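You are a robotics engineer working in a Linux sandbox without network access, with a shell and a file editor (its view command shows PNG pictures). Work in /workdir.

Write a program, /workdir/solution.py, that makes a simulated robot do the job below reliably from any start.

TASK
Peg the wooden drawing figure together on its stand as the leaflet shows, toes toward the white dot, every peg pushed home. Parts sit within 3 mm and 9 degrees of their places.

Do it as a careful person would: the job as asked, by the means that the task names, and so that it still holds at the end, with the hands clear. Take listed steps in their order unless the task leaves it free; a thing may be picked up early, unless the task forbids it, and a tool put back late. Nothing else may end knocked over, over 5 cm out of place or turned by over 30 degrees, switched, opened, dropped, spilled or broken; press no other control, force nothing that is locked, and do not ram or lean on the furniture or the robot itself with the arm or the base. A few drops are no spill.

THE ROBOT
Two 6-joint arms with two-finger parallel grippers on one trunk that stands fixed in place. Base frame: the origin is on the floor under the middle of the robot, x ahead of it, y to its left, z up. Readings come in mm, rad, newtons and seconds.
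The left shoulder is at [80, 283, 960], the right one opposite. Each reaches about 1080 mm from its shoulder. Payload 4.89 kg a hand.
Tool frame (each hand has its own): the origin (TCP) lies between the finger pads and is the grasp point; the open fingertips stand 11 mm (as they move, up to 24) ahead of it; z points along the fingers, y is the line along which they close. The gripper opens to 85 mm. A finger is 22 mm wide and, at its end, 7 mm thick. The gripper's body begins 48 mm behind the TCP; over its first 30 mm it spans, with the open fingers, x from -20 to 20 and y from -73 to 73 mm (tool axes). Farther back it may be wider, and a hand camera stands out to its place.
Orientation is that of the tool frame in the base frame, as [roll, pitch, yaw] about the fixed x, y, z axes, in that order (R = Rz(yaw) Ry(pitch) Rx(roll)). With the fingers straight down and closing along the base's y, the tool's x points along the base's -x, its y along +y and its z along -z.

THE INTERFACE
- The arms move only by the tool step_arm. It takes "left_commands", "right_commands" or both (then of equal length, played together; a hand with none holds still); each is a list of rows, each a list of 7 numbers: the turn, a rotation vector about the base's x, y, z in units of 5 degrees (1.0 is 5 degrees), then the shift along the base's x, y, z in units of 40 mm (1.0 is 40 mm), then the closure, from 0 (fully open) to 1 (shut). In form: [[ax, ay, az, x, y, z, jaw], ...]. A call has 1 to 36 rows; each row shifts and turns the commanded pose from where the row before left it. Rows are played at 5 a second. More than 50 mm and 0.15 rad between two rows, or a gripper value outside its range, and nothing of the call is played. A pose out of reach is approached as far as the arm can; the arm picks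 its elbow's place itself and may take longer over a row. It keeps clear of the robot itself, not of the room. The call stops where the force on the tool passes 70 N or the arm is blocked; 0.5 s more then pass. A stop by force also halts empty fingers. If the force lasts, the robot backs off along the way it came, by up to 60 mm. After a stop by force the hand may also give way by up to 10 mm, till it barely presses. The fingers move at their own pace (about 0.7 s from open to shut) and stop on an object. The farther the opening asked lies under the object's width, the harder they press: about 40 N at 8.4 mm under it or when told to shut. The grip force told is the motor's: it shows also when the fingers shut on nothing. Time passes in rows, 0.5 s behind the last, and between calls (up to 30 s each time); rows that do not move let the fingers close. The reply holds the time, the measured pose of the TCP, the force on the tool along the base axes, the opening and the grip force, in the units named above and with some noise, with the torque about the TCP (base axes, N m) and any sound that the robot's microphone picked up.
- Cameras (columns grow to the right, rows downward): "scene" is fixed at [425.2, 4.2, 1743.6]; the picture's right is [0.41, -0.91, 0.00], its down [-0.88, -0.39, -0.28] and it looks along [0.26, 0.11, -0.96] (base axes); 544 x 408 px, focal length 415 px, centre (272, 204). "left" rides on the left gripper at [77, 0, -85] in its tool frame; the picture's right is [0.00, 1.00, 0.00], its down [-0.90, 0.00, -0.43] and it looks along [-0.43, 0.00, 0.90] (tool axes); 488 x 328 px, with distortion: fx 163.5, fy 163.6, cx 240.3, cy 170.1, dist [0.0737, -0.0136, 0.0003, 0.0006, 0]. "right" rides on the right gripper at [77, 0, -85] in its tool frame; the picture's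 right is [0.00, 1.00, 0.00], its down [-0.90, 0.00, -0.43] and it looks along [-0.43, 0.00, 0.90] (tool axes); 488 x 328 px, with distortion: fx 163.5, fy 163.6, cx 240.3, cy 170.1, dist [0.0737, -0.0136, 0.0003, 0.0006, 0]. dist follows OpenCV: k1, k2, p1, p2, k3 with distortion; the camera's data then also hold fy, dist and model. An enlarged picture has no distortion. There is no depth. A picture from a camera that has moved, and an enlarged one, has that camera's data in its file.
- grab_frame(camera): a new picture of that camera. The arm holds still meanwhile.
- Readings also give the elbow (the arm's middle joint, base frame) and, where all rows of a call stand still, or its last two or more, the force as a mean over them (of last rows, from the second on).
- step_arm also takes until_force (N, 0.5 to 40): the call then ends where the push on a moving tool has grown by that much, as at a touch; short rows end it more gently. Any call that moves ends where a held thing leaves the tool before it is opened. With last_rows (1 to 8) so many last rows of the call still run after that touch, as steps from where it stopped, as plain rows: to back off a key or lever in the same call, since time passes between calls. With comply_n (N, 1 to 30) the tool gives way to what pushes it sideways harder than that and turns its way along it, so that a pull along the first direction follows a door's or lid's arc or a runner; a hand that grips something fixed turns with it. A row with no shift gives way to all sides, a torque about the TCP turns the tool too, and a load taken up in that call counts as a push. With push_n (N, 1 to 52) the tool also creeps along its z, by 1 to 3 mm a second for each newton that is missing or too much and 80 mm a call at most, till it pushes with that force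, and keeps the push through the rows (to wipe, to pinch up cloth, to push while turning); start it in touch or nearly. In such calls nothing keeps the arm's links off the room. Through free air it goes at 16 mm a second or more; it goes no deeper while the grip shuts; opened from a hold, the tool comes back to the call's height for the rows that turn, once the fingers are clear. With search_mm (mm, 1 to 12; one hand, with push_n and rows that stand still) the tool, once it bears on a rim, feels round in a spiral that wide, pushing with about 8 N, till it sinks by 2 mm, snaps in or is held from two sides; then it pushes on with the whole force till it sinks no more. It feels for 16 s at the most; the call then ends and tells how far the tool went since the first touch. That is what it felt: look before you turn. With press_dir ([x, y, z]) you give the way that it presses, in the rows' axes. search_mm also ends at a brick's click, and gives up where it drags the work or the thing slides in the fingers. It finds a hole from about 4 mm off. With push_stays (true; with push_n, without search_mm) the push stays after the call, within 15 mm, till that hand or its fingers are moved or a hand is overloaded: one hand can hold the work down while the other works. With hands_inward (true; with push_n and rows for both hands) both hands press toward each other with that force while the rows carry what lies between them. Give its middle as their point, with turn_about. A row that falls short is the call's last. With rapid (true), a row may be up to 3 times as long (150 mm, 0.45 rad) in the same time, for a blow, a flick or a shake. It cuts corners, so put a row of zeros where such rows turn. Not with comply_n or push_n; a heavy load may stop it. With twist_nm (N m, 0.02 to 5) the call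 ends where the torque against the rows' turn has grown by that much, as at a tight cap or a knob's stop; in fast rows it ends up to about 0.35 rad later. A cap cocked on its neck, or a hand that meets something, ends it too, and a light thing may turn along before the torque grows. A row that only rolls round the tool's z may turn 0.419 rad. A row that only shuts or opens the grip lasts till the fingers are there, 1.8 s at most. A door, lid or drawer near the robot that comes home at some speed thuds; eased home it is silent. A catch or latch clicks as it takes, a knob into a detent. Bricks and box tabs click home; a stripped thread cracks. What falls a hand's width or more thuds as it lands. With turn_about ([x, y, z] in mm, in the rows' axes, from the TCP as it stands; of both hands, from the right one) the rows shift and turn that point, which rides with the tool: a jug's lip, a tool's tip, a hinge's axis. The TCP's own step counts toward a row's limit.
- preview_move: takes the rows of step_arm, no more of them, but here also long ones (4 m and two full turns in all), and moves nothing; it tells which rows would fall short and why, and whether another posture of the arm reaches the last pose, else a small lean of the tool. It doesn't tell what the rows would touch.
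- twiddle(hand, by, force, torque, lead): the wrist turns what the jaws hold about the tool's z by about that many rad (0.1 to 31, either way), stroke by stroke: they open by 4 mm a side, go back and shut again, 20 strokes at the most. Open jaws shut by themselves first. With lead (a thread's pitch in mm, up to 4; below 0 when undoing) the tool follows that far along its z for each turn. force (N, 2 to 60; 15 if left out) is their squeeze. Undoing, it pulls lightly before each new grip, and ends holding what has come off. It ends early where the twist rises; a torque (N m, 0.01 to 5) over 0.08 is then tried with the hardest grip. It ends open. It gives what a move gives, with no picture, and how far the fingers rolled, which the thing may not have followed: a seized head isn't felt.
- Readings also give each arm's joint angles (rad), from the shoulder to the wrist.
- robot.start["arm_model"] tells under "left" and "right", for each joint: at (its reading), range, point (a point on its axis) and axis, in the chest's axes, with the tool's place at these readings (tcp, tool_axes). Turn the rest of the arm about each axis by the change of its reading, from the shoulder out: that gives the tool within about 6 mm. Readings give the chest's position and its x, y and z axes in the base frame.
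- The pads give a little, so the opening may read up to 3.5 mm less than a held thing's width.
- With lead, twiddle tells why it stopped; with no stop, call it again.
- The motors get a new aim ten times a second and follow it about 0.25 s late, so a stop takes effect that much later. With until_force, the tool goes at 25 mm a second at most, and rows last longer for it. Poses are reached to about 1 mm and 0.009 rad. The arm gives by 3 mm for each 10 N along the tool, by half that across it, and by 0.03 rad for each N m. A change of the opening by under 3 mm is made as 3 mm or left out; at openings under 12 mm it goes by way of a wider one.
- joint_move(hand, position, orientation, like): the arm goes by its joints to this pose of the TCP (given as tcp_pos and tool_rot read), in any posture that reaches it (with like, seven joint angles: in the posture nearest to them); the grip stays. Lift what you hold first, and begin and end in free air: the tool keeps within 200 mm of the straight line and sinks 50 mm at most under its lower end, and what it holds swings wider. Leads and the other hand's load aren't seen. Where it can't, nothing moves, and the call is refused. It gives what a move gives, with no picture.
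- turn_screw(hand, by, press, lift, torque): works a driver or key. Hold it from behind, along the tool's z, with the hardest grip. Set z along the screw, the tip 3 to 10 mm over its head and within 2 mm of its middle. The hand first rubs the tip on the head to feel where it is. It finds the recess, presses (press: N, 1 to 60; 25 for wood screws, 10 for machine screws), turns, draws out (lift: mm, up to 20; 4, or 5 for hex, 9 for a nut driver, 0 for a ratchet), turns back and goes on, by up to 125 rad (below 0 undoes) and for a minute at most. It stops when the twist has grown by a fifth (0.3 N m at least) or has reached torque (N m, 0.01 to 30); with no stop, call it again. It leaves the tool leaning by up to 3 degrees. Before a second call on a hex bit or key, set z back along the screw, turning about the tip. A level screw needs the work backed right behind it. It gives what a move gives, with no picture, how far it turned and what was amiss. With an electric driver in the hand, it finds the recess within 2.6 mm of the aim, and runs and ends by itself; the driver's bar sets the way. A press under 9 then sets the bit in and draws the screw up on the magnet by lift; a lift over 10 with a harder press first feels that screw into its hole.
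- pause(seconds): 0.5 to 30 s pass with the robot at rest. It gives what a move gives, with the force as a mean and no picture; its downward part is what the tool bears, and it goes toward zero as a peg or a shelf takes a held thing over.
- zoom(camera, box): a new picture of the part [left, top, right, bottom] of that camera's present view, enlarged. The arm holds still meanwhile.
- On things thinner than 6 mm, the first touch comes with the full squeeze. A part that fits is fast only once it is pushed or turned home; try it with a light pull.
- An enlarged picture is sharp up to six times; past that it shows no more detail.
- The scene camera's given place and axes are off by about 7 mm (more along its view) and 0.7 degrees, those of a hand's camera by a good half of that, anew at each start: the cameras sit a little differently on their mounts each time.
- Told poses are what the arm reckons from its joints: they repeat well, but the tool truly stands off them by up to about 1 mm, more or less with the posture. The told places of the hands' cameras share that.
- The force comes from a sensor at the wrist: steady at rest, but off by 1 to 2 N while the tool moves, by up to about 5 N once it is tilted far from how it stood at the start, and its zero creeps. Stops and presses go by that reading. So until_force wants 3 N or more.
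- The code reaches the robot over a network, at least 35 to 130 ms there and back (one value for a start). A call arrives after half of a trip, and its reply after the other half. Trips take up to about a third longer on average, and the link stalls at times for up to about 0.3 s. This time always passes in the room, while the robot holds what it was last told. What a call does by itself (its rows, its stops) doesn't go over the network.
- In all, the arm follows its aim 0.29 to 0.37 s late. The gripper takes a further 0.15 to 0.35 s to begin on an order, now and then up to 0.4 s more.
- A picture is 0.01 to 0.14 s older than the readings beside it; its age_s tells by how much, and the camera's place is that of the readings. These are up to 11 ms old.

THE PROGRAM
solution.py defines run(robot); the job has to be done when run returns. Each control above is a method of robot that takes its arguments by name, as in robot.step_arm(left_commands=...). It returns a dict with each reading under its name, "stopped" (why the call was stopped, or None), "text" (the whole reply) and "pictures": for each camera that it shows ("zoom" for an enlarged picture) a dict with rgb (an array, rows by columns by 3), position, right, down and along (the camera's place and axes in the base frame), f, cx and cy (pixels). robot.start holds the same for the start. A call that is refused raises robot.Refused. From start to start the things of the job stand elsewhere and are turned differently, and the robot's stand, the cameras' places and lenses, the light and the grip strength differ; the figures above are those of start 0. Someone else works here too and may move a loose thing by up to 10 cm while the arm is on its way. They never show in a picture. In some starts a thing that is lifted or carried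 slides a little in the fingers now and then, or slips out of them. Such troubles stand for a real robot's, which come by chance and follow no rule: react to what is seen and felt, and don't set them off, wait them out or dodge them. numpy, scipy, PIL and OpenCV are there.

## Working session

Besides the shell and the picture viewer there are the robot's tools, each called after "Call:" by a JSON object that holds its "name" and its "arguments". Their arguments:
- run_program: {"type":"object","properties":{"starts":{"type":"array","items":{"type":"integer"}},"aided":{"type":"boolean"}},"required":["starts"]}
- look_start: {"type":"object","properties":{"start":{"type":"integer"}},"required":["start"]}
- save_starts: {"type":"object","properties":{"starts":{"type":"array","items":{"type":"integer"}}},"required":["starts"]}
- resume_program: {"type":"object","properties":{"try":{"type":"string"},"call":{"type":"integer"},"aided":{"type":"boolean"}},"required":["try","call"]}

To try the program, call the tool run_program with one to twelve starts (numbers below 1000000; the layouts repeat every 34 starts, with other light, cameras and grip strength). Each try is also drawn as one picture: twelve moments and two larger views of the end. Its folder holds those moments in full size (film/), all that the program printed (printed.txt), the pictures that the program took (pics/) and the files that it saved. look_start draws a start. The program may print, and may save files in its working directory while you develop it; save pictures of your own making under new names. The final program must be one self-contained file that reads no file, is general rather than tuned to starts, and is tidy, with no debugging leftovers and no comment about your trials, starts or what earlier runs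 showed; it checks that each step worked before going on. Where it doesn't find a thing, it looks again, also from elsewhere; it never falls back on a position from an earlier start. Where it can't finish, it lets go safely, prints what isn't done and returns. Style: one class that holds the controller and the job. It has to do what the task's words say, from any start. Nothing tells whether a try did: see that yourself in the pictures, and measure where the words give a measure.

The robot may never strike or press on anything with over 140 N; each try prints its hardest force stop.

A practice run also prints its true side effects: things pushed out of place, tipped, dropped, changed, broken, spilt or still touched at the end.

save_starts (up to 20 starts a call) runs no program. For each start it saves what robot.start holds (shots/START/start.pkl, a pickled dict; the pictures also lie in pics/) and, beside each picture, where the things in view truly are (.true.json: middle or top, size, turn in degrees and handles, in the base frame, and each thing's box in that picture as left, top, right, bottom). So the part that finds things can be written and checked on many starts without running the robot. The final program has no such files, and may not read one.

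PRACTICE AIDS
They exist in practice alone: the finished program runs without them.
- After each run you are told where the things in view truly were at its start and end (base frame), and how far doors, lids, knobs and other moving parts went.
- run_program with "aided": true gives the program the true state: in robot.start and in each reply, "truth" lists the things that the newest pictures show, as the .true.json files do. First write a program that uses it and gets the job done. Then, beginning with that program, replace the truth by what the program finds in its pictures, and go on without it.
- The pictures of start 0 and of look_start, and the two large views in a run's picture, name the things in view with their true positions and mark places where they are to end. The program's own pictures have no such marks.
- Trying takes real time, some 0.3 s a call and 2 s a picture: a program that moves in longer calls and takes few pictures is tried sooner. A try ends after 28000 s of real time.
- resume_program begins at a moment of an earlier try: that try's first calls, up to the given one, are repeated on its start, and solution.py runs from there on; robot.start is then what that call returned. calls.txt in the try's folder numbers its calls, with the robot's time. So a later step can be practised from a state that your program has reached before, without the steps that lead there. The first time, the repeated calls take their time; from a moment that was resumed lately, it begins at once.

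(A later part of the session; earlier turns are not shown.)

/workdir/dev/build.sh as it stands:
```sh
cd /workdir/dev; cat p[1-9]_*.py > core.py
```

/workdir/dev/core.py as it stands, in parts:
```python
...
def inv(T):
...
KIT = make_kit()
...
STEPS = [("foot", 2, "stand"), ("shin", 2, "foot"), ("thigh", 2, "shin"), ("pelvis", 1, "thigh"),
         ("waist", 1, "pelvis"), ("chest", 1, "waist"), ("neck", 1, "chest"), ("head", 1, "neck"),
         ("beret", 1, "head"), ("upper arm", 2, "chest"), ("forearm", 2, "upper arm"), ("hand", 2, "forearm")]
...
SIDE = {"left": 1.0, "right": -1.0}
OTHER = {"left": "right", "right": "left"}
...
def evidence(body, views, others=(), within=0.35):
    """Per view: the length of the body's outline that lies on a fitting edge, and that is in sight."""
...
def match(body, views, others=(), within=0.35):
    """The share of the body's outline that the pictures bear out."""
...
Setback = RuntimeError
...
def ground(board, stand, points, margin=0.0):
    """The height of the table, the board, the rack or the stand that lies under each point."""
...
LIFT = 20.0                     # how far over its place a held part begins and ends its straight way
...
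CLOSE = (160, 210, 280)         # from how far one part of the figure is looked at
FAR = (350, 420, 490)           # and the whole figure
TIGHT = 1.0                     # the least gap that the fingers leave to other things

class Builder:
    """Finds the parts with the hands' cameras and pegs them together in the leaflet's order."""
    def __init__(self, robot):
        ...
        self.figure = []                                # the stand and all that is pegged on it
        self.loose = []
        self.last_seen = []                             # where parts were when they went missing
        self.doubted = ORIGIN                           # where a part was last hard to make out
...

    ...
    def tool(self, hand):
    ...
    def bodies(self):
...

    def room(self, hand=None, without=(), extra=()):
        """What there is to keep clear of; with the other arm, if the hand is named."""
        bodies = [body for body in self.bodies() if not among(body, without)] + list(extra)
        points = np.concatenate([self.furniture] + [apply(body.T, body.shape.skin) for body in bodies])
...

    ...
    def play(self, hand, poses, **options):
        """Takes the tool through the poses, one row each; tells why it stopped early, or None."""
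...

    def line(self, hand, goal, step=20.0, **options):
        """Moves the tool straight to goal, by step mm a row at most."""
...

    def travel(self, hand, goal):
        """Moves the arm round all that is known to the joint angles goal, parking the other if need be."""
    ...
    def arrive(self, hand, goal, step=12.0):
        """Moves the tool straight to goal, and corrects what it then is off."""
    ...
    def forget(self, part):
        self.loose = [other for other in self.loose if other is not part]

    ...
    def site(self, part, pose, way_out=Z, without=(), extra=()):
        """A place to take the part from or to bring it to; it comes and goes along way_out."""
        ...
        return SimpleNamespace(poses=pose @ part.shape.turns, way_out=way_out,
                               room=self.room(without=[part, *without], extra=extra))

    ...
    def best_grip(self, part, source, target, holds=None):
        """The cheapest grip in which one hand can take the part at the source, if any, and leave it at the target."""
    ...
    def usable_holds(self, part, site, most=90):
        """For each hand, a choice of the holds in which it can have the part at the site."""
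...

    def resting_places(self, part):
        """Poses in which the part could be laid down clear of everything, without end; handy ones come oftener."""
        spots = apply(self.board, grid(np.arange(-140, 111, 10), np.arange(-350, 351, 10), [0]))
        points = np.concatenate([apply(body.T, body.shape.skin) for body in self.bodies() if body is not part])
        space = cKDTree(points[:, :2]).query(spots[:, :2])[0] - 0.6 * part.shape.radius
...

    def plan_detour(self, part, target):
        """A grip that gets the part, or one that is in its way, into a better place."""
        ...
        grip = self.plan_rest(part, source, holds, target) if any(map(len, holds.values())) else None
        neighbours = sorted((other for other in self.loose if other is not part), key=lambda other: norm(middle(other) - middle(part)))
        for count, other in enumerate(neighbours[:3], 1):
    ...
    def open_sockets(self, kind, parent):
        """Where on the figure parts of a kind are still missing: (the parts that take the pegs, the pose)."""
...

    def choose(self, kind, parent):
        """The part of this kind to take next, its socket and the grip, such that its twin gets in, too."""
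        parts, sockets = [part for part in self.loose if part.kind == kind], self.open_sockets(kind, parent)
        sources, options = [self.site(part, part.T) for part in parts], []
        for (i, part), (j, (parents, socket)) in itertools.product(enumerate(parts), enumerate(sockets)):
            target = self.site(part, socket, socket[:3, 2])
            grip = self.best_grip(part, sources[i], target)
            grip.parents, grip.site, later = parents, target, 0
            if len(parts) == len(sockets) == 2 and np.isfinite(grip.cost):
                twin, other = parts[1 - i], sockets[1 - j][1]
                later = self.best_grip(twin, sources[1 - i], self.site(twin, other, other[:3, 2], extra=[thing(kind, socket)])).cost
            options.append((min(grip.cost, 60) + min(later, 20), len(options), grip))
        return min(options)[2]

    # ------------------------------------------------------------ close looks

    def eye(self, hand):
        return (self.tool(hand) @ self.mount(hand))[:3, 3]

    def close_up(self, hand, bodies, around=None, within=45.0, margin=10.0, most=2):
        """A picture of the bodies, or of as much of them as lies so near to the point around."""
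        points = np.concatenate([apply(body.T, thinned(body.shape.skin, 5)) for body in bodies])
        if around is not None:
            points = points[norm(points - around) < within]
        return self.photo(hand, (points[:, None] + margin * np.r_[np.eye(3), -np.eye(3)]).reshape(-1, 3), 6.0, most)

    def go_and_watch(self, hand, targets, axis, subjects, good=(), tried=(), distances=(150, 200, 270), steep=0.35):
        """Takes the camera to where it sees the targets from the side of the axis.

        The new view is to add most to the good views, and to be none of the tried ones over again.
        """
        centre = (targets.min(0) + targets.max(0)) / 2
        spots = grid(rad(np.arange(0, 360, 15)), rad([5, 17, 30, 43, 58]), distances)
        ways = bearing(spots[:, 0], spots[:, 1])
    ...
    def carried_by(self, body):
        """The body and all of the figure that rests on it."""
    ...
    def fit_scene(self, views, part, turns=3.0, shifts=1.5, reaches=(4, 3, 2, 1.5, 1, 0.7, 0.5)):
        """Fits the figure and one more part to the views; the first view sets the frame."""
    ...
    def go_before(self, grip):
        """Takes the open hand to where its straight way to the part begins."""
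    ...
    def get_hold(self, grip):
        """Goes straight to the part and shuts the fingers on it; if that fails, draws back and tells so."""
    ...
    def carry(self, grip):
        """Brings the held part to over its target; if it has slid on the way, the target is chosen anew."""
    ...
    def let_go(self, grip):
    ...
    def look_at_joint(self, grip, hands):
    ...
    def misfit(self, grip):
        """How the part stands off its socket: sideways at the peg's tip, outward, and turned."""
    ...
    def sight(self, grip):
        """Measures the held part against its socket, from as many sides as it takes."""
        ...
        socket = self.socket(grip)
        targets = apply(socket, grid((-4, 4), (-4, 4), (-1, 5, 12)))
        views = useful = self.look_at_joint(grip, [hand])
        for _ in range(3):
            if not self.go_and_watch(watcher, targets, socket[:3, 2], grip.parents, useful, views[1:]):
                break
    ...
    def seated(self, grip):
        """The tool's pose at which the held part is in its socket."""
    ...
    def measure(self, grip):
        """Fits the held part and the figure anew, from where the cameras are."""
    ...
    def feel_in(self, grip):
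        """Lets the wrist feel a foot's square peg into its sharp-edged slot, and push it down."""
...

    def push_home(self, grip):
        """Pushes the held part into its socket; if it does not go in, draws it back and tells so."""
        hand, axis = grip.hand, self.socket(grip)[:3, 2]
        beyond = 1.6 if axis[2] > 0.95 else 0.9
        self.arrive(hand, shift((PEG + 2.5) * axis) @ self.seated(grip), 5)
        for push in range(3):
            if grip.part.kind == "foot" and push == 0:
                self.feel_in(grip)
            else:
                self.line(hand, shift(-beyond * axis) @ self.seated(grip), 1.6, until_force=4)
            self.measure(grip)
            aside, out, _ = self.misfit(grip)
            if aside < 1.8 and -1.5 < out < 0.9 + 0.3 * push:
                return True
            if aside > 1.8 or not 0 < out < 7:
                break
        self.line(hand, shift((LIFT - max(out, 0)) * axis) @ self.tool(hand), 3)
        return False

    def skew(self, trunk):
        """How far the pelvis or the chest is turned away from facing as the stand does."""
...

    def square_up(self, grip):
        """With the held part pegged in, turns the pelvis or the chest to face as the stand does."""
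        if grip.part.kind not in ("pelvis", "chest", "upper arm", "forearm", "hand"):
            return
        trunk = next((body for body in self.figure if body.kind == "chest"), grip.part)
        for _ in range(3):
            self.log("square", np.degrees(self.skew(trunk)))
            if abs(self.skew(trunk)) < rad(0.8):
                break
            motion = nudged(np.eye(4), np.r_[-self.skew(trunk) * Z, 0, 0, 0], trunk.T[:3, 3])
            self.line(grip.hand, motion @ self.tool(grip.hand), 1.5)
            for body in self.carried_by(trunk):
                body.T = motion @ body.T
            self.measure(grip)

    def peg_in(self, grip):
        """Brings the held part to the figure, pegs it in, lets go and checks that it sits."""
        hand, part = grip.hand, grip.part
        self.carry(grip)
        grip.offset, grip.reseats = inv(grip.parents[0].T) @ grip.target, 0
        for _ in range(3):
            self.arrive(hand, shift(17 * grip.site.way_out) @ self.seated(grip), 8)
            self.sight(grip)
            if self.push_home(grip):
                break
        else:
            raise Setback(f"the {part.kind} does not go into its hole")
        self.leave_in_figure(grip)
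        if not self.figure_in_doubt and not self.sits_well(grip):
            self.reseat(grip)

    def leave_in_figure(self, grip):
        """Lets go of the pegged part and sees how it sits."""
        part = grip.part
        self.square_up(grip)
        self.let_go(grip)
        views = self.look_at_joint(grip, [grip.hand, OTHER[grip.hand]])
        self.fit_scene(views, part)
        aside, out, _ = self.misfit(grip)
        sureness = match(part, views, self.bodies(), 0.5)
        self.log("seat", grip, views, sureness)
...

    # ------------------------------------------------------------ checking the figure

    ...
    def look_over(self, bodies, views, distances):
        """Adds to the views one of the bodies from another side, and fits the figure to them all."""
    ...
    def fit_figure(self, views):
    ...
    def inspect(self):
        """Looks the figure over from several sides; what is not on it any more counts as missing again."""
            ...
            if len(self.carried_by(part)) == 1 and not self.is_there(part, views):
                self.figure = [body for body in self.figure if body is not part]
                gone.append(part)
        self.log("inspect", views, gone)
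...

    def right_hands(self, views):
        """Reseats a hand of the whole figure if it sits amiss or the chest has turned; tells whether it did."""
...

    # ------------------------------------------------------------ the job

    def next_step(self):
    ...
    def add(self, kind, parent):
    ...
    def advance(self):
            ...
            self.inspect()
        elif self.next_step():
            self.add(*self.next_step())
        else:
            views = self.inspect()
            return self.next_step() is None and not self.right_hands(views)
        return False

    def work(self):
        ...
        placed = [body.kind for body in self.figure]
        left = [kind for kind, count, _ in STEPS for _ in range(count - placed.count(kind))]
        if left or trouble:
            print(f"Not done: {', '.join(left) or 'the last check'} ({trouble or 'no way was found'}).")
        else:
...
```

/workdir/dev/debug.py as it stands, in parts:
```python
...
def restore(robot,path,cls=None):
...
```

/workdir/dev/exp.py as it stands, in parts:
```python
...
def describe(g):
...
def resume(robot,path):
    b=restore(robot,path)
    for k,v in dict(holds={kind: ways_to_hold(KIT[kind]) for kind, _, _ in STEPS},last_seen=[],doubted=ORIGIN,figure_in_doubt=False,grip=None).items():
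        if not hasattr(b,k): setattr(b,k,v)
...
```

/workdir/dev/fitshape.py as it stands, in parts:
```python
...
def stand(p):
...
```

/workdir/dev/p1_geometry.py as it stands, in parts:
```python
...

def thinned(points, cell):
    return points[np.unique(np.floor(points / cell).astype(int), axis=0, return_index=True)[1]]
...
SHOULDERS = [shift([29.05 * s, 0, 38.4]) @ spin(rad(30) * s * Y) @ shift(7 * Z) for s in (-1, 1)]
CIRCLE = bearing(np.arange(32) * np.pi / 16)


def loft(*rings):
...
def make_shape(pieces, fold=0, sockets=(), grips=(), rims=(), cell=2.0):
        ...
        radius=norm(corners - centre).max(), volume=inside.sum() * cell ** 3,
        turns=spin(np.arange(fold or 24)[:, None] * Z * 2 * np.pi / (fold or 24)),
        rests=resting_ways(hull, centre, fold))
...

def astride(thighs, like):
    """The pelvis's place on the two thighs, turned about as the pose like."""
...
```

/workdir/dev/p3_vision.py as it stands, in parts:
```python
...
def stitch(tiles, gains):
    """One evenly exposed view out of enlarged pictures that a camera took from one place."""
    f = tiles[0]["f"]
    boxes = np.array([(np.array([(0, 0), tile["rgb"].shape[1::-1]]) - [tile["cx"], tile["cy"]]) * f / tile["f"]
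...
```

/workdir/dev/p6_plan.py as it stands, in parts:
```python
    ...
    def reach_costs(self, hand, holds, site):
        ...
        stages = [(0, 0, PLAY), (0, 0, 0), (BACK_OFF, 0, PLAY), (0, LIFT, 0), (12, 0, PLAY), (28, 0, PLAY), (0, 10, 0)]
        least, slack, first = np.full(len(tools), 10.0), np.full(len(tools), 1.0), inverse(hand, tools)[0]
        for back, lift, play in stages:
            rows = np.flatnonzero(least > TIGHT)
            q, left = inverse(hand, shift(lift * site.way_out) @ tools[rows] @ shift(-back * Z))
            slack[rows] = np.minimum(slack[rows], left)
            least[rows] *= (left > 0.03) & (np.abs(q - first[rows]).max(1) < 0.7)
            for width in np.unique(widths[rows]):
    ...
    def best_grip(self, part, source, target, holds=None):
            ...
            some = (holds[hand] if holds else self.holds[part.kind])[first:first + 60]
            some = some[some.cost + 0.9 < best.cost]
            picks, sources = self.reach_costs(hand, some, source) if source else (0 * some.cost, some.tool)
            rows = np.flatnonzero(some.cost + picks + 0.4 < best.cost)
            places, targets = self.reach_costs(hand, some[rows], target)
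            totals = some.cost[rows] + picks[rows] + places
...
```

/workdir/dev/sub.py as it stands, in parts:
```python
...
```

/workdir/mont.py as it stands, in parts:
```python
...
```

```bash
cd /workdir; cat > dev/t_knock3.py <<'E'
from exp import *
b=restore(None,'../runs/025_start19/ck_%s.pkl'%sys.argv[1])
ch=[p for p in b.loose if p.kind=='chest'][0]; pts=apply(ch.T,ch.shape.skin); print(fm(middle(ch)))
def at(p,r): return inverse('left',frame(Rotation.from_euler('xyz',r).as_matrix(),p))[0]
a,c_=at([770.8,8.5,989.5],[3.129,-0.003,0.251]),at([654.5,-188.5,814.4],[-3.138,0.445,1.128])
print(fm(a,2),fm(c_,2))
for s in np.linspace(0,1,13):
    q=a+s*(c_-a); T=forward('left',q)[0]; c,r=arm_balls('left',q,26.1)
    D=norm(pts[:,None]-c)-r; i,j=np.unravel_index(D.argmin(),D.shape)
    print(round(s,2),fm(T[:3,3]),round(D.min(),1),fm(point(inv(T),pts[i])),r[j])
E
ls runs/025_start19/ck_4*; cd dev; python t_knock3.py $(ls ../runs/025_start19/ck_4* | head -1 | grep -o '4[0-9][0-9]'); grep -n -A3 "^44[0-9] " ../runs/025_start19/log.txt | cut -c1-150 | head; grep -c chest ../runs/025_start0/truth.log; grep chest ../runs/025_start0/truth.log | head -3; grep -h -v NEW ../runs/025_start1[038]/truth.log | grep -E "beret|shin|hand" | awk '$1>285 && $1<300 || $1>805 && $1<820 || $1>870 && $1<890 || $1>1020 && $1<1035' | cut -c1-120
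```

```text
runs/025_start19/ck_440.pkl
runs/025_start19/ck_491.pkl
[645.8 -88.9 774.0]
[0.36 0.84 0.77 1.62 1.56 -2.53] [0.51 0.99 1.02 2.03 1.13 -1.49]
0.0 [770.8 8.5 989.5] 204.6 [-117.5 43.0 196.5] 0.5
0.08 [765.2 -10.0 973.0] 185.0 [-106.3 14.2 182.0] 0.5
0.17 [758.9 -28.2 956.8] 164.0 [-90.3 -11.7 167.0] 0.5
0.25 [751.7 -46.2 940.9] 141.7 [-71.5 -33.6 150.8] 0.5
0.33 [743.8 -63.8 925.3] 121.1 [-51.8 -50.9 133.1] 0.5
0.42 [735.1 -81.0 910.1] 103.2 [-30.7 -64.2 114.5] 0.5
0.5 [725.7 -97.8 895.3] 89.5 [-8.9 -73.5 95.1] 0.5
0.58 [715.5 -114.2 880.8] 77.9 [15.9 -77.4 75.8] 0.5
0.67 [704.6 -130.1 866.7] 65.1 [14.7 -65.9 69.4] 0.5
0.75 [693.1 -145.5 853.0] 55.1 [5.4 -65.7 54.1] 0.5
0.83 [680.8 -160.4 839.7] 45.6 [23.5 -61.6 36.9] 0.5
0.92 [668.0 -174.7 826.9] 45.7 [39.8 -55.6 19.3] 3.1
1.0 [654.5 -188.5 814.4] 43.5 [55.5 -46.2 -1.1] 9.5
28:440 t482   seat [0.6 0.6 -0.1 -0.0 0.0 -0.3] 0.83
29:440 t482 GRIP thigh at[642 -214 748] t85>0 l60/w21/d4/x5=2.5
30:448 t495   look 0.95 [-0.0 -0.1 -0.0 0.3 0.1 0.4]
31-462 t517   held 0.86 [0.5 -0.1 0.2 0.2 -0.5 -0.3] gap 20.9
32-473 t526   sight [-0.1 -0.1 0.6 -0.0 -0.3 17.2] [103 115 127 161] [74 83 131 143]
33-482 t531   depth [-0.1 0.3 -0.3 0.0 0.1 0.1] [0.9 -2.9 2.2]
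6
1 NEW wooden chest [656.0, 188.0, 767.0]
759 wooden chest [656.0, 188.0, 767.0] -> [656.0, 188.0, 787.0] tilt 0 yaw -69.0
760 wooden chest [656.0, 188.0, 787.0] -> [804.0, 151.0, 1003.0] tilt 1 yaw -90.0
814 red beret [780.0, 227.0, 749.0] -> [785.0, 137.0, 748.0] tilt 39 yaw -98.0
887 red beret [785.0, 137.0, 748.0] -> [784.0, 137.0, 767.0] tilt 40 yaw -101.0
888 red beret [784.0, 137.0, 767.0] -> [811.0, 44.0, 801.0] tilt 46 yaw 11.0
889 red beret [811.0, 44.0, 801.0] -> [895.0, 18.0, 1072.0] tilt 2 yaw 88.0
```

```bash
cd /workdir/dev; cat > /tmp/e2.py <<'E'
import sys; sys.path.insert(0,'/workdir/dev')
from sub import *
sub('p3_vision.py',('f = tiles[0]["f"]','f = np.median([tile["f"] for tile in tiles])'))
E
python /tmp/e2.py; sh build.sh; ls ../runs/025_start{2,13,15}/ck_1*; cat > t_mc.py <<'E'
"""planner completeness: every kind in every resting way, random places"""
from exp import *
import glob
Builder.log=lambda *a:None
def last(run): return max(glob.glob(f'../runs/{run}/ck_*.pkl'),key=lambda f:int(f.split('_')[-1][:-4]))
def setup(b,fig,T0,S0,kind,rng):
    n=[k for k,x in enumerate(fig) if x.kind==kind]; n=n[rng.integers(len(n))]
    B=b.board[:3,3]
    M=shift([B[0]+rng.uniform(-115,70),B[1]+rng.uniform(-40,40),S0[2,3]])@spin(rng.uniform(0,7)*Z)@inv(S0)
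    for o,T in zip(fig,T0): o.T=M@T
    b.figure=fig[:n]
def drop(b,kind,up,rng):
    sh=KIT[kind]; pts=np.concatenate([apply(x.T,x.shape.skin) for x in b.bodies()]); tree=cKDTree(pts)
    while True:
        p=b.board[:3,3]+[rng.uniform(-195,150),rng.uniform(-360,360),0]
        T=spin(rng.uniform(0,7)*Z)@swing(up,Z)@shift(-sh.centre)
        p[2]=ground(b.board,b.stand,p[None])[0]
        T=shift(p-apply(T,sh.corners)[:,2].min()*Z)@T
        g=ground(b.board,b.stand,apply(T,sh.corners))
        if np.ptp(g)==0 and g[0]<b.board[2,3]+1 and tree.query(apply(T,sh.skin))[0].min()>8: return thing(kind,T)
def trial(b,kind,parent,most=6):
    out=[]
    for k in range(most):
        g=b.choose(kind,parent)
        if np.isfinite(g.cost): return ''.join(out)+('T' if getattr(g,'twisted',0) else '+')
        d=b.plan_detour(g.part,g.site)
        if d is None: out.append('x')
        else: d.part.T=d.target; out.append('d')
        if out[-2:]==['x','x']: break
    return ''.join(out)+'!'
if __name__=='__main__':
    rng=np.random.default_rng(int(sys.argv[1])); N=int(sys.argv[2])
    bs=[resume(None,last(r)) for r in ('025_start2','025_start13')]
    base=[(b,list(b.figure),[x.T.copy() for x in b.figure],b.stand.T.copy()) for b in bs]
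    for kind,_,parent in STEPS:
        if sys.argv[3:] and kind not in sys.argv[3:]: continue
        for up in KIT[kind].rests:
            t=time.time(); row=[]
            for k in range(N):
                b,fig,T0,S0=base[k%2]; b.loose=[]; setup(b,fig,T0,S0,kind,rng); b.loose=[drop(b,kind,up,rng)]
                row.append(trial(b,kind,parent))
            print(kind,fm(up,2),'steady' if lies_steady(KIT[kind],up) else 'wobbly',*row,f'{time.time()-t:.0f}s',flush=True)
E
(timeout 560 python t_mc.py 1 10 foot shin thigh pelvis waist > /tmp/mc1.txt 2>&1 &) ; timeout 560 python t_mc.py 1 10 chest neck head beret "upper arm" forearm hand > /tmp/mc2.txt 2>&1; sleep 5; cat /tmp/mc1.txt /tmp/mc2.txt
```

```text
../runs/025_start13/ck_1042.pkl
../runs/025_start13/ck_1094.pkl
../runs/025_start13/ck_1148.pkl
../runs/025_start13/ck_1196.pkl
../runs/025_start13/ck_1246.pkl
../runs/025_start13/ck_1272.pkl
../runs/025_start13/ck_1383.pkl
../runs/025_start13/ck_181.pkl
../runs/025_start15/ck_1018.pkl
../runs/025_start15/ck_1083.pkl
../runs/025_start15/ck_1135.pkl
../runs/025_start15/ck_182.pkl
../runs/025_start2/ck_1038.pkl
../runs/025_start2/ck_1087.pkl
../runs/025_start2/ck_1138.pkl
../runs/025_start2/ck_180.pkl
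foot [0.99 0.09 0.06] steady d+ ddddd+ d+ dd+ d+ dd+ d+ d+ dddd+ d+ 397s
chest [0.07 0.99 0.08] steady + + + + + + + + + d+ 29s
chest [0.04 0.63 -0.78] wobbly + d+ xx! d+ + + ddd+ d+ xx! d+ 172s
chest [-0.00 0.33 -0.94] wobbly xx! xx! d+ d+ d+ d+ d+ dddd+ d+ d+ 295s
chest [0.00 -0.00 1.00] wobbly + + + + + + + + + + 1s
neck [0.00 1.00 -0.06] steady d+ + d+ + d+ d+ + + + + 18s
```

```bash
cd /workdir/dev; cp p7_job.py p7_job.bak025; cat > /tmp/e3.py <<'E'
import sys; sys.path.insert(0,'/workdir/dev')
from sub import *
between('p5_robot.py','    def line(self','    def travel(self','''    def line(self, hand, goal, step=20.0, pivot=None, **options):
        """Moves the tool to goal so that the TCP, or the point pivot, goes straight, by step mm a row at most."""
        start = self.tool(hand)
        pivot = start[:3, 3] if pivot is None else pivot
        twist = np.r_[turn_between(start, goal), point(goal @ inv(start), pivot) - pivot]
        count = int(max(norm(twist[:3]) / 0.1, norm(goal[:3, 3] - start[:3, 3]) / step)) + 1
        return self.play(hand, nudged(start, np.linspace(0, 1, count + 1)[1:, None] * twist, pivot), **options)

''')
sub('p1_geometry.py',
('''CIRCLE = bearing(np.arange(32) * np.pi / 16)
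''','''CIRCLE = bearing(np.arange(32) * np.pi / 16)
ANY_TURN = spin(np.arange(24)[:, None] * Z * np.pi / 12)
'''),
('turns=spin(np.arange(fold or 24)[:, None] * Z * 2 * np.pi / (fold or 24)),','turns=ANY_TURN[::24 // (fold or 24)],'))
between('p6_plan.py','    def resting_places(','    def plan_detour(','''    def resting_places(self, part, rests):
        """Poses in which the part could be laid down, without end, and the room round it; handy ones come oftener."""
        spots = apply(self.board, grid(np.arange(-140, 111, 10), np.arange(-350, 351, 10), [0]))
        points = np.concatenate([apply(body.T, body.shape.skin) for body in self.bodies() if body is not part])
        space = cKDTree(points[:, :2]).query(spots[:, :2])[0] - 0.6 * part.shape.radius
        odds = np.clip(space, 0, 40) ** 2 * np.exp(-norm(spots - [700, self.board[1, 3], self.table]) / 150) + 1e-9
        tree = cKDTree(points)
        while True:
            up = rests[self.random.integers(len(rests))]
            pose = spin(self.random.uniform(0, 2 * np.pi) * Z) @ swing(up, Z) @ shift(-part.shape.centre)
            spot = spots[self.random.choice(len(spots), p=odds / odds.sum())]
            pose = shift(spot - apply(pose, part.shape.corners)[:, 2].min() * Z) @ pose
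            yield pose, tree.query(apply(pose, part.shape.skin))[0].min()

    def plan_rest(self, part, source, holds, target=None):
        """A grip that lays the part down somewhere else, if possible so that it can go on from there to the target.

        Only where it cannot be laid down flat is a part stood on its peg or on its head.
        """
        onward = self.usable_holds(part, target) if target else None
        flat = [up for up in part.shape.rests if -0.7 < up[2] and (up[2] < 0.99 or part.kind == "foot")]
        for rests in (flat, part.shape.rests):
            options = []
            for pose, space in itertools.islice(self.resting_places(part, rests), 200):
                rest = self.site(part, pose) if space > 10 else None
                grip = rest and self.best_grip(part, source, rest, holds)
                if grip and np.isfinite(grip.cost):
                    later = self.best_grip(part, rest, target, onward).cost if target else 0
                    wobbly = not lies_steady(part.shape, pose[2, :3])
                    options.append((grip.cost + min(later, 40) + 4 * wobbly + 30 / space, len(options), grip))
                if sum(cost < 20 for cost, _, _ in options) > 5:
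                    break
            if options:
                return min(options)[2]
        return None

''')
between('p6_plan.py','    def choose(',None,'''    def choose(self, kind, parent):
        """The part of this kind to take next, its socket and the grip, such that its twin gets in, too.

        A chest or a hand that cannot be brought there the right way round is pegged in anyhow and turned later.
        """
        parts, sockets = [part for part in self.loose if part.kind == kind], self.open_sockets(kind, parent)
        sources, options = [self.site(part, part.T) for part in parts], []
        for (i, part), (j, (parents, socket)) in itertools.product(enumerate(parts), enumerate(sockets)):
            target, later = self.site(part, socket, socket[:3, 2]), 0
            grip = self.best_grip(part, sources[i], target)
            if kind in ("chest", "hand") and not np.isfinite(grip.cost):
                target.poses, later = socket @ ANY_TURN, 10
                grip = self.best_grip(part, sources[i], target)
            grip.parents, grip.site, grip.place = parents, target, socket
            if len(parts) == len(sockets) == 2 and np.isfinite(grip.cost):
                twin, other = parts[1 - i], sockets[1 - j][1]
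                beside = self.site(twin, other, other[:3, 2], extra=[thing(kind, socket)])
                later += min(self.best_grip(twin, sources[1 - i], beside).cost, 20)
            options.append((min(grip.cost, 60) + later, len(options), grip))
        return min(options)[2]

    def grip_in_place(self, part):
        """A grip in which a part of the figure can be brought from how it sits to its place."""
        place, parents = self.socket(part.grip), part.grip.parents
        source, target = (self.site(part, pose, place[:3, 2]) for pose in (part.T, place))
        grips = []
        for turn in part.shape.turns:
            source.poses, target.poses = [part.T @ turn], [place @ turn]
            grips.append(self.best_grip(part, source, target))
        grip = min(grips, key=lambda one: one.cost)
        grip.parents, grip.place = parents, place
        return grip
''')
sub('p6_plan.py',('source.poses, target.poses = [part.T @ turn], [place @ turn]','source.poses, target.poses = part.T @ turn[None], place @ turn[None]'))
between('p7_job.py','    def push_home(','    def skew(','''    def push_home(self, grip):
        """Pushes the held part into its socket; if its peg is not well in then, draws it back and tells so."""
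        hand, axis = grip.hand, self.socket(grip)[:3, 2]
        beyond = 1.6 if axis[2] > 0.95 else 0.9
        self.arrive(hand, shift((PEG + 2.5) * axis) @ self.seated(grip), 5)
        for force in (4, 8):
            if grip.part.kind == "foot" and force == 4:
                self.feel_in(grip)
            else:
                self.line(hand, shift(-beyond * axis) @ self.seated(grip), 1.6, until_force=force)
            self.measure(grip)
            aside, out, _ = self.misfit(grip)
            if aside > 1.8 or not 0.9 + 0.5 * (axis[2] < 0.95) < out < 7:
                break
        if aside < 1.8 and -1.5 < out < 5.5:
            return True
        self.line(hand, shift((LIFT - max(out, 0)) * axis) @ self.tool(hand), 3)
        return False

''')
between('p7_job.py','    def square_up(','    # ------------------------------------------------------------ checking','''    def square_up(self, grip):
        """With the held part pegged in, turns the pelvis or the chest to face as the stand does."""
        if grip.part.kind not in ("pelvis", "chest", "upper arm", "forearm", "hand"):
            return
        trunk = next((body for body in self.figure if body.kind == "chest"), grip.part)
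        for _ in range(2):
            self.log("square", np.degrees(self.skew(trunk)))
            if not rad(1) < abs(self.skew(trunk)) < rad(12):
                break
            motion = nudged(np.eye(4), np.r_[-self.skew(trunk) * Z, 0, 0, 0], trunk.T[:3, 3])
            self.line(grip.hand, motion @ self.tool(grip.hand), 1.5)
            for body in self.carried_by(trunk):
                body.T = motion @ body.T
            self.measure(grip)

    def peg_in(self, grip):
        """Brings the held part to the figure, pegs it in and lets go."""
        hand, part = grip.hand, grip.part
        self.carry(grip)
        grip.offset, part.reseats = inv(grip.parents[0].T) @ grip.target, 0
        for _ in range(3):
            self.arrive(hand, shift(17 * grip.site.way_out) @ self.seated(grip), 8)
            self.sight(grip)
            at_rest = [body.T for body in self.figure]
            if self.push_home(grip):
                return self.leave_in_figure(grip, at_rest)
        raise Setback(f"the {part.kind} does not go into its hole")

    def leave_in_figure(self, grip, at_rest):
        """Lets go of the pegged part and sees how it sits.

        All may stay as it is, or the figure may spring back to the poses at_rest and the part drop home.
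        """
        part, bodies, found = grip.part, self.figure + [grip.part], []
        self.square_up(grip)
        self.let_go(grip)
        views = self.look_at_joint(grip, [grip.hand, OTHER[grip.hand]])
        for sprung_back in (False, True):
            if sprung_back:
                put(self.figure, at_rest)
                part.T = self.socket(grip)
            self.fit_scene(views, part)
            met, seen = sum(evidence(body, views, self.bodies() + [part], 0.5).sum(0) for body in bodies)
            found.append((met - 0.6 * (seen - met), [body.T for body in bodies]))
        put(bodies, max(found, key=lambda entry: entry[0])[1])
        if part.shape.fold:
            homes = grip.place @ part.shape.turns
            turn = inv(grip.target) @ homes[norm(turn_between(grip.target, homes)).argmin()]
            grip.offset = grip.offset @ turn
        aside, out, _ = self.misfit(grip)
        sureness = match(part, views, self.bodies(), 0.5)
        self.log("seat", grip, views, sureness, found[1][0] - found[0][0])
        self.figure_in_doubt |= sureness < 0.45 or aside > 2.5 or out > 8
        part.grip = grip
        self.figure.append(part)
        self.amiss += [] if self.sits_well(part) else [part]

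    def sits_well(self, part):
        """Whether the part sits home in its place; for a hand, also whether the chest faces the right way."""
        aside, out, turn = self.misfit(part.grip)
        skews = [abs(self.skew(body)) for body in self.figure if body.kind == "chest" and part.kind == "hand"]
        return aside < 2.5 and out < 1.5 and turn < rad(6) and max(skews, default=0) < rad(4)

    def reseat(self, part):
        """Grips a part of the figure that sits amiss, turns it to its place and pushes it home."""
        self.log("RESEAT", part.kind)
        part.reseats += 1
        grip = self.grip_in_place(part)
        self.log("grip", grip)
        if not np.isfinite(grip.cost):
            raise Setback(f"there is no way to grip the {part.kind} in the figure")
        hand, part.T, at_rest = grip.hand, grip.source, [body.T for body in self.figure if body is not part]
        grip.offset = inv(grip.parents[0].T) @ grip.target
        self.go_before(grip)
        if not self.get_hold(grip):
            self.figure_in_doubt = True
            raise Setback(f"the {hand} hand did not get hold of the {part.kind} in the figure")
        self.figure, self.amiss = without(part, self.figure), without(part, self.amiss)
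        out, axis = self.misfit(grip)[1], grip.site.way_out
        self.line(hand, shift(out * axis) @ self.seated(grip), 3, part.T[:3, 3])
        self.line(hand, shift(-0.7 * axis) @ self.seated(grip), 1.5, until_force=6)
        self.go_and_watch(OTHER[hand], apply(grip.target, JOINT), axis, grip.parents, self.look_at_joint(grip, [hand]))
        self.measure(grip)
        self.leave_in_figure(grip, at_rest)

''')
sub('p7_job.py',
('''        targets = apply(socket, grid((-4, 4), (-4, 4), (-1, 5, 12)))
''',''),
('self.go_and_watch(watcher, targets, socket[:3, 2]','self.go_and_watch(watcher, apply(socket, JOINT), socket[:3, 2]'),
('self.figure = [body for body in self.figure if body is not part]\n                gone','self.figure = without(part, self.figure)\n                gone'),
('''        elif self.next_step():
            self.add(*self.next_step())
        else:
            views = self.inspect()
            return self.next_step() is None and not self.right_hands(views)
''','''        elif self.to_reseat():
            self.reseat(self.to_reseat()[0])
        elif self.next_step():
            self.add(*self.next_step())
        else:
            self.check_hands(self.inspect())
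            return not (self.next_step() or self.to_reseat())
'''),
('''        left = [kind for kind, count, _ in STEPS for _ in range(count - placed.count(kind))]
''','''        left = [kind for kind, count, _ in STEPS for _ in range(count - placed.count(kind))]
        left += [f"setting the {part.kind} right" for part in self.ill_seated()]
'''))
between('p7_job.py','    def right_hands(','    # ------------------------------------------------------------ the job','''    def check_hands(self, views):
        """Adds close looks at the figure's hands, which turn freely on their pegs, to the views of the whole."""
        for part in [body for body in self.figure if body.kind == "hand"]:
            close = []
            for _ in range(2):
                self.look_over([part], close, CLOSE)
            self.fit_figure(views + close)
            self.log("seat", part.grip, close, match(part, close, self.bodies(), 0.5))
            self.amiss += [] if self.sits_well(part) or among(part, self.amiss) else [part]

    def ill_seated(self):
        """The parts of the figure that were seen to sit amiss and still do."""
        return [part for part in self.amiss if among(part, self.figure) and not self.sits_well(part)]

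    def to_reseat(self):
        return [part for part in self.ill_seated() if part.reseats < 3 and len(self.carried_by(part)) == 1]

''')
sub('p1_geometry.py',('''def thinned(''','''def without(item, items):
    return [one for one in items if one is not item]


def thinned('''),
('''def astride(''','''def put(bodies, poses):
    for body, T in zip(bodies, poses):
        body.T = T


def astride('''))
sub('p5_robot.py',('self.loose = [other for other in self.loose if other is not part]','self.loose = without(part, self.loose)'),
('def room(self, hand=None, without=(), extra=()):','def room(self, hand=None, but=(), extra=()):'),
('not among(body, without)','not among(body, but)'),
('''        self.loose = []
''','''        self.amiss = []                                 # parts of the figure that were seen not to sit well
        self.loose = []
'''),
('''TIGHT = 1.0 ''','''JOINT = grid((-4, 4), (-4, 4), (-1, 5, 12))     # what has to be in sight round a socket
TIGHT = 1.0 '''))
import re
for f in ('p6_plan.py','p7_job.py'):
    s=open(f).read(); s=s.replace('without=','but=').replace('[part, *without]','[part, *but]'); open(f,'w').write(s)
sub('p6_plan.py',('for body in self.bodies() if body is not part])','for body in without(part, self.bodies())])'),
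('sorted((other for other in self.loose if other is not part), key','sorted(without(part, self.loose), key'))
sub('p7_job.py',('[body.T for body in self.figure if body is not part]','[body.T for body in without(part, self.figure)]'))
sub('exp.py',('last_seen=[],doubted','amiss=[],last_seen=[],doubted'))
sub('t_mc.py',("('T' if getattr(g,'twisted',0) else '+')","('+' if len(g.site.poses)==len(g.part.shape.turns) else 'T' if regrip(b,g) else 'T!')"),
("def trial(","""def regrip(b,g):
    p=g.part; p.T=g.target; p.grip=g; homes=g.place@p.shape.turns
    g.offset=inv(g.parents[0].T)@homes[norm(turn_between(g.target,homes)).argmin()]
    b.loose=[]; b.figure=b.figure+[p]
    return np.isfinite(b.grip_in_place(p).cost)
def trial("""))
E
python /tmp/e3.py && sh build.sh && grep -n "without" core.py | cut -c1-140; (timeout 3000 python t_mc.py 1 10 hand chest neck head beret "upper arm" forearm > /tmp/mc2.txt 2>&1 &); (timeout 3000 python t_mc.py 1 10 pelvis waist shin thigh foot > /tmp/mc1.txt 2>&1 &) ; sleep 240; cat /tmp/mc?.txt
```

```text
96:def without(item, items):
1455:        self.loose = without(part, self.loose)
1534:        """Poses in which the part could be laid down, without end, and the room round it; handy ones come oftener."""
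1536:        points = np.concatenate([apply(body.T, body.shape.skin) for body in without(part, self.bodies())])
1574:        neighbours = sorted(without(part, self.loose), key=lambda other: norm(middle(other) - middle(part)))
2003:        hand, part.T, at_rest = grip.hand, grip.source, [body.T for body in without(part, self.figure)]
2009:        self.figure, self.amiss = without(part, self.figure), without(part, self.amiss)
2079:                self.figure = without(part, self.figure)
chest [0.07 0.99 0.08] steady + + + + + + + + + T 2s
chest [0.04 0.63 -0.78] wobbly + T xx! d+ + + T T xx! T 37s
```

```bash
cd /workdir/dev; python - <<'E'
from sub import *
sub('p7_job.py',('''        grip.offset = inv(grip.parents[0].T) @ grip.target
        self.go_before(grip)''','''        grip.offset, part.grip = inv(grip.parents[0].T) @ grip.target, grip
        self.go_before(grip)'''))
E
sh build.sh; sleep 540; cat /tmp/mc?.txt
```

```text
foot [0.99 0.09 0.06] steady d+ ddd+ d+ dd+ d+ dd+ d+ d+ dddddd! d+ 570s
chest [0.07 0.99 0.08] steady + + + + + + + + + T 2s
chest [0.04 0.63 -0.78] wobbly + T xx! d+ + + T T xx! T 37s
chest [-0.00 0.33 -0.94] wobbly ddd+ ddd+ T dT d+ dT T ddd+ T d+ 447s
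chest [0.00 -0.00 1.00] wobbly + + + + + + + + + + 2s
neck [0.00 1.00 -0.06] steady d+ + d+ + d+ d+ + + + + 18s
```

```bash
cd /workdir/dev; pkill -f t_mc.py; cat > t_mc2.py <<'E'
from t_mc import *
import cProfile,pstats
rng=np.random.default_rng(1)
bs=[resume(None,last(r)) for r in ('025_start2','025_start13')]
base=[(b,list(b.figure),[x.T.copy() for x in b.figure],b.stand.T.copy()) for b in bs]
kind,parent='foot','stand'; up=KIT[kind].rests[0]
print([ (k,[fm(u,2) for u in KIT[k].rests]) for k,_,_ in STEPS])
for k in range(10):
    b,fig,T0,S0=base[k%2]; b.loose=[]; setup(b,fig,T0,S0,kind,rng); b.loose=[drop(b,kind,up,rng)]
    if k in(8,):
        print(k,fm(b.stand.T[:3,3]),fm(b.stand.T[:3,1],2),len(b.figure),fm(middle(b.loose[0])))
        pr=cProfile.Profile(); pr.enable()
        for _ in range(2):
            g=b.choose(kind,parent); print(describe(g)); 
            print([len(v) for v in b.usable_holds(g.part,g.site).values()],[len(v) for v in b.usable_holds(g.part,b.site(g.part,g.part.T)).values()])
            d=b.plan_detour(g.part,g.site); print(describe(d)); d.part.T=d.target
        pr.disable(); pstats.Stats(pr).sort_stats('cumtime').print_stats(14)
E
python t_mc2.py | cut -c1-1500
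```

```text
[('foot', ['[0.99 0.09 0.06]', '[-0.99 0.09 0.06]', '[0.40 -0.45 -0.80]', '[-0.40 -0.45 -0.80]', '[-0.00 -0.50 -0.87]', '[0.00 1.00 0.02]', '[0.00 -0.00 1.00]', '[0.00 -0.76 0.65]', '[-0.00 -1.00 0.00]']), ('shin', ['[0.00 1.00 0.08]', '[0.00 0.00 -1.00]', '[0.00 0.00 1.00]']), ('thigh', ['[0.00 1.00 0.02]', '[0.00 0.00 -1.00]', '[0.00 0.00 1.00]']), ('pelvis', ['[-0.06 0.97 -0.23]', '[0.00 -0.00 -1.00]', '[0.00 0.69 0.73]', '[0.00 0.00 1.00]']), ('waist', ['[0.00 0.00 -1.00]', '[0.00 0.91 0.41]', '[0.00 1.00 0.06]', '[0.00 0.96 -0.29]', '[0.00 0.79 -0.61]', '[0.00 0.00 1.00]']), ('chest', ['[0.07 0.99 0.08]', '[0.04 0.63 -0.78]', '[-0.00 0.33 -0.94]', '[0.00 -0.00 1.00]']), ('neck', ['[0.00 1.00 -0.06]', '[0.00 0.00 -1.00]', '[0.00 0.00 1.00]']), ('head', ['[0.00 0.96 0.29]', '[0.00 0.00 -1.00]', '[0.00 0.73 -0.68]', '[0.00 0.00 1.00]']), ('beret', ['[0.00 0.36 -0.93]', '[0.00 0.00 -1.00]', '[0.00 0.65 0.76]', '[0.00 0.00 1.00]', '[0.00 1.00 -0.00]']), ('upper arm', ['[0.00 1.00 -0.04]', '[0.00 0.00 -1.00]', '[0.00 0.00 1.00]']), ('forearm', ['[0.00 1.00 -0.02]', '[0.00 0.00 -1.00]', '[0.00 0.00 1.00]']), ('hand', ['[0.00 1.00 -0.00]', '[0.99 0.00 -0.11]', '[0.97 0.00 0.25]', '[0.00 0.00 -1.00]', '[0.00 -0.00 1.00]'])]
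8 [738.2 -31.6 758.2] [0.96 -0.28 -0.00] 2 [729.0 264.4 745.8]
none
[45, 45] [1, 0]
foot at[729 264 746] t86>86 l90/w30/d5/x1=8.6
none
[45, 45] [45, 10]
foot at[875 70 746] t86>86 l90/w33/d4/x-0=4.2
         92771955 function calls (91368765 primitive calls) in 113.737 seconds

   Ordered by: cumulative time
   List reduced from 225 to 14 due to restriction <14>

   ncalls  tottime  percall  cumtime  percall filename:lineno(function)
        2    0.002    0.001  111.831   55.916 /workdir/dev/core.py:1569(plan_detour)
        2    0.013    0.007  111.471   55.736 /workdir/dev/core.py:1547(plan_rest)
      435    0.533    0.001  102.377    0.235 /workdir/dev/core.py:1500(best_grip)
    80264   10.025    0.000  100.671    0.001 /workdir/dev/core.py:1481(reach_costs)
   642112   22.901    0.000   67.646    0.000 /workdir/dev/core.py:345(inverse)
  1962422   16.435    0.000   16.435    0.000 /workdir/dev/core.py:23(cross)
   651005    2.852    0.000   11.899    0.000 /workdir/dev/core.py:82(bearing)
      394    0.004    0.000    9.226    0.023 /workdir/dev/core.py:1474(site)
      394    0.017    0.000    9.222    0.023 /workdir/dev/core.py:1099(room)
      394    0.933    0.002    9.161    0.023 /workdir/dev/core.py:425(make_cloud)
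     8893    0.487    0.000    7.422    0.001 /workdir/dev/core.py:1106(clearance)
  1124496    0.373    0.000    6.065    0.000 /workdir/dev/core.py:39(shift)
```

```bash
cd /workdir/dev; python - <<'E'
from sub import *
sub('p6_plan.py',('''            some = some[some.cost + 0.9 < best.cost]
''','''            some = some[some.cost + 0.9 < best.cost]
            if not len(some):
                continue
'''),
('''            rows = np.flatnonzero(least > TIGHT)
''','''            rows = np.flatnonzero(least > TIGHT)
            if not len(rows):
                break
'''),
('''        least, slack, first = np.full(len(tools), 10.0), np.full(len(tools), 1.0), inverse(hand, tools)[0]
''','''        first, slack = inverse(hand, tools)
        least = 10.0 * (slack > 0.03)
'''))
E
sh build.sh; cat > t_mc3.py <<'E'
from t_mc import *
import collections
b=resume(None,last('025_start2')); b.figure=b.figure[:1]; b.loose=[]
kind=sys.argv[1]; H=b.holds[kind]; sh=KIT[kind]; print(len(H))
def feas(up,z0=None):
    ok=np.zeros(len(H),int)
    for yaw in range(0,360,45):
        T=spin(rad(yaw)*Z)@swing(up,Z)@shift(-sh.centre); T=shift([700,b.board[1,3]+90,b.board[2,3]-apply(T,sh.corners)[:,2].min()])@T
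        p=thing(kind,T); s=b.site(p,T); ok+=sum(np.isfinite(b.reach_costs(h,H,s)[0]) for h in SIDE)>0
    return ok
def summary(m):
    c=collections.Counter((round(h.width),int(round(np.degrees(np.arccos(np.clip(-h.tool[2,2],-1,1)))/5)*5)) for h in H[m]); return dict(sorted(c.items()))
F={}
for k,up in enumerate(sh.rests):
    F[k]=feas(up); print(k,fm(up,2),lies_steady(sh,up),(F[k]>0).sum(),summary(F[k]>0))
print(np.array([[((F[i]>0)&(F[j]>0)).sum() for j in F] for i in F]))
if kind=='foot':
    T=b.stand.T@KIT['stand'].sockets[0]; s=b.site(thing(kind,T),T); ok=sum(np.isfinite(b.reach_costs(h,H,s)[0]) for h in SIDE)>0
    print('stand',summary(ok),[((F[i]>0)&ok).sum() for i in F])
E
python t_mc3.py foot | cut -c1-600
```

```text
2702
0 [0.99 0.09 0.06] True 79 {(29, 90): 1, (30, 90): 7, (33, 30): 3, (33, 45): 6, (33, 60): 6, (33, 75): 12, (33, 90): 24, (33, 105): 8, (33, 120): 6, (33, 135): 6}
1 [-0.99 0.09 0.06] True 83 {(29, 90): 1, (30, 90): 7, (33, 30): 3, (33, 45): 6, (33, 60): 6, (33, 75): 16, (33, 90): 24, (33, 105): 8, (33, 120): 6, (33, 135): 6}
2 [0.40 -0.45 -0.80] False 0 {}
3 [-0.40 -0.45 -0.80] False 0 {}
4 [-0.00 -0.50 -0.87] True 45 {(15, 90): 3, (15, 105): 4, (15, 120): 4, (15, 135): 2, (16, 90): 1, (16, 105): 6, (16, 120): 8, (16, 135): 12, (17, 90): 1, (17, 135): 4}
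5 [0.00 1.00 0.02] True 165 {(15, 90): 4, (16, 30): 2, (16, 45): 8, (17, 30): 7, (17, 45): 14, (17, 60): 20, (17, 75): 22, (17, 90): 26, (17, 105): 20, (17, 120): 20, (17, 135): 22}
6 [0.00 -0.00 1.00] True 688 {(15, 0): 24, (15, 15): 34, (15, 30): 34, (15, 45): 34, (15, 60): 21, (16, 0): 10, (16, 15): 16, (16, 30): 18, (16, 45): 20, (16, 60): 6, (17, 0): 12, (17, 15): 24, (17, 30): 16, (17, 45): 10, (17, 60): 11, (33, 0): 66, (33, 15): 120, (33, 30): 94, (33, 45): 72, (33, 60): 46}
7 [0.00 -0.76 0.65] True 345 {(15, 0): 24, (15, 15): 26, (15, 30): 20, (15, 45): 18, (15, 60): 20, (15, 75): 24, (15, 90): 26, (15, 105): 20, (15, 120): 9, (16, 0): 10, (16, 15): 14, (16, 30): 8, (16, 45): 14, (16, 60): 16, (16, 75): 10, (16, 90): 8, (16, 105): 6, (16, 120): 1, (17, 0): 4, (17, 15): 10, (17, 30): 6, (17, 45): 10, (17, 60): 4, (17, 75): 2, (17, 90): 2, (17, 105): 3, (30, 90): 30}
8 [-0.00 -1.00 0.00] False 375 {(15, 30): 12, (15, 45): 18, (15, 60): 20, (15, 75): 24, (15, 90): 26, (15, 105): 20, (15, 120): 20, (15, 135): 16, (16, 30): 5, (16, 45): 12, (16, 60): 16, (16, 75): 10, (16, 90): 10, (16, 105): 12, (16, 120): 14, (16, 135): 16, (17, 30): 2, (17, 45): 4, (17, 60): 2, (17, 75): 4, (17, 90): 6, (17, 105): 6, (17, 120): 4, (17, 135): 2, (30, 90): 94}
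[[ 79   0   0   0   0   0   3   0   1]
 [  0  83   0   0   0   0   3   0   1]
 [  0   0   0   0   0   0   0   0   0]
 [  0   0   0   0   0   0   0   0   0]
 [  0   0   0   0  45   0   0  10  43]
 [  0   0   0   0   0 165  24   0   0]
 [  3   3   0   0   0  24 688 165  59]
 [  0   0   0   0  10   0 165 345 226]
 [  1   1   0   0  43   0  59 226 375]]
stand {(15, 0): 20, (15, 15): 26, (15, 30): 24, (15, 45): 20, (15, 60): 14, (16, 0): 4, (16, 15): 2, (16, 30): 6, (16, 60): 1, (17, 0): 4, (17, 15): 2, (33, 0): 24, (33, 15): 10, (33, 60): 1} [np.int64(0), np.int64(0), np.int64(0), np.int64(0), np.int64(0), np.int64(2), np.int64(157), np.int64(82), np.int64(28)]
```

```bash
cd /workdir/dev; cat > t_mc4.py <<'E'
from t_mc import *
import collections,copy
b=resume(None,last('025_start2')); b.figure=b.figure[:1]; b.loose=[]
kind='foot'; sh=KIT[kind]
def feas(H,up):
    best=np.full(len(H),np.inf)
    for yaw in range(0,360,45):
        T=spin(rad(yaw)*Z)@swing(up,Z)@shift(-sh.centre); T=shift([700,b.board[1,3]+90,b.board[2,3]-apply(T,sh.corners)[:,2].min()])@T
        p=thing(kind,T); s=b.site(p,T)
        for h in SIDE: best=np.minimum(best,b.reach_costs(h,H,s)[0])
    return best
for cl in (Y,unit(Y+0.09*X),unit(Y-0.09*X)):
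 for x in (0,2):
  for z in (4.5,6.5,8.5):
    s2=copy.copy(sh); s2.grips=[(9*Y+z*Z+x*X,cl,0)]; H=ways_to_hold(s2)
    a,c=feas(H,sh.rests[0]),feas(H,Z); m=np.isfinite(a+c)
    out=[]
    for h,u,v in zip(H[m],a[m],c[m]):
        k=point(inv(h.tool),h.contact); out.append(f'L{np.degrees(np.arccos(-h.tool[2,2])):.0f}/d{fingertip(h.width)-k[2]:.1f}/x{k[0]:.1f}:{h.cost:.1f}+{u:.1f}+{v:.1f}')
    print(fm(cl,2),x,z,len(H),*out[::2][:7])
E
python t_mc4.py | cut -c1-400
```

```text
[0.00 1.00 0.00] 0 4.5 456 L30/d5.1/x-6.0:1.9+2.3+0.8
[0.00 1.00 0.00] 0 6.5 444 L30/d4.4/x-5.6:1.8+2.1+0.5 L45/d3.8/x-5.0:1.9+1.9+1.3
[0.00 1.00 0.00] 0 8.5 386 L45/d3.8/x4.0:1.9+1.8+0.7 L60/d3.7/x3.2:2.0+1.4+1.6
[0.00 1.00 0.00] 2 4.5 436 L30/d4.8/x-6.5:1.2+1.6+2.2
[0.00 1.00 0.00] 2 6.5 434 L30/d4.3/x-6.0:1.3+1.5+0.9 L45/d3.1/x-5.4:1.9+0.8+1.3
[0.00 1.00 0.00] 2 8.5 378 L30/d4.4/x-6.3:1.3+1.4+0.6 L45/d3.5/x-5.0:1.3+1.6+1.2
[0.09 1.00 0.00] 0 4.5 446
[0.09 1.00 0.00] 0 6.5 446
[0.09 1.00 0.00] 0 8.5 376
[0.09 1.00 0.00] 2 4.5 404
[0.09 1.00 0.00] 2 6.5 396
[0.09 1.00 0.00] 2 8.5 322
[-0.09 1.00 0.00] 0 4.5 448 L30/d5.7/x-5.5:1.1+1.7+2.3
[-0.09 1.00 0.00] 0 6.5 454 L30/d4.4/x-4.6:1.1+1.6+0.9 L45/d3.1/x4.4:1.8+0.9+1.4
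[-0.09 1.00 0.00] 0 8.5 408 L30/d4.1/x-4.6:1.1+1.5+0.6 L45/d3.8/x-3.1:1.2+1.8+1.2 L45/d2.8/x4.1:1.8+0.9+0.7 L60/d2.9/x2.9:1.8+0.8+1.6
[-0.09 1.00 0.00] 2 4.5 456 L30/d4.7/x-6.8:1.1+0.8+2.3 L30/d3.5/x-7.1:1.7+0.6+0.9
[-0.09 1.00 0.00] 2 6.5 448 L30/d3.7/x-6.1:1.1+0.8+0.9 L30/d2.7/x-6.5:1.7+0.6+0.5 L45/d2.6/x-6.6:1.8+0.6+1.4
[-0.09 1.00 0.00] 2 8.5 404 L30/d2.9/x-5.8:1.1+0.8+0.6 L45/d3.0/x-4.8:1.2+0.8+1.2 L45/d2.4/x4.8:2.0+0.5+0.7 L60/d2.4/x3.8:2.0+0.5+1.6
```

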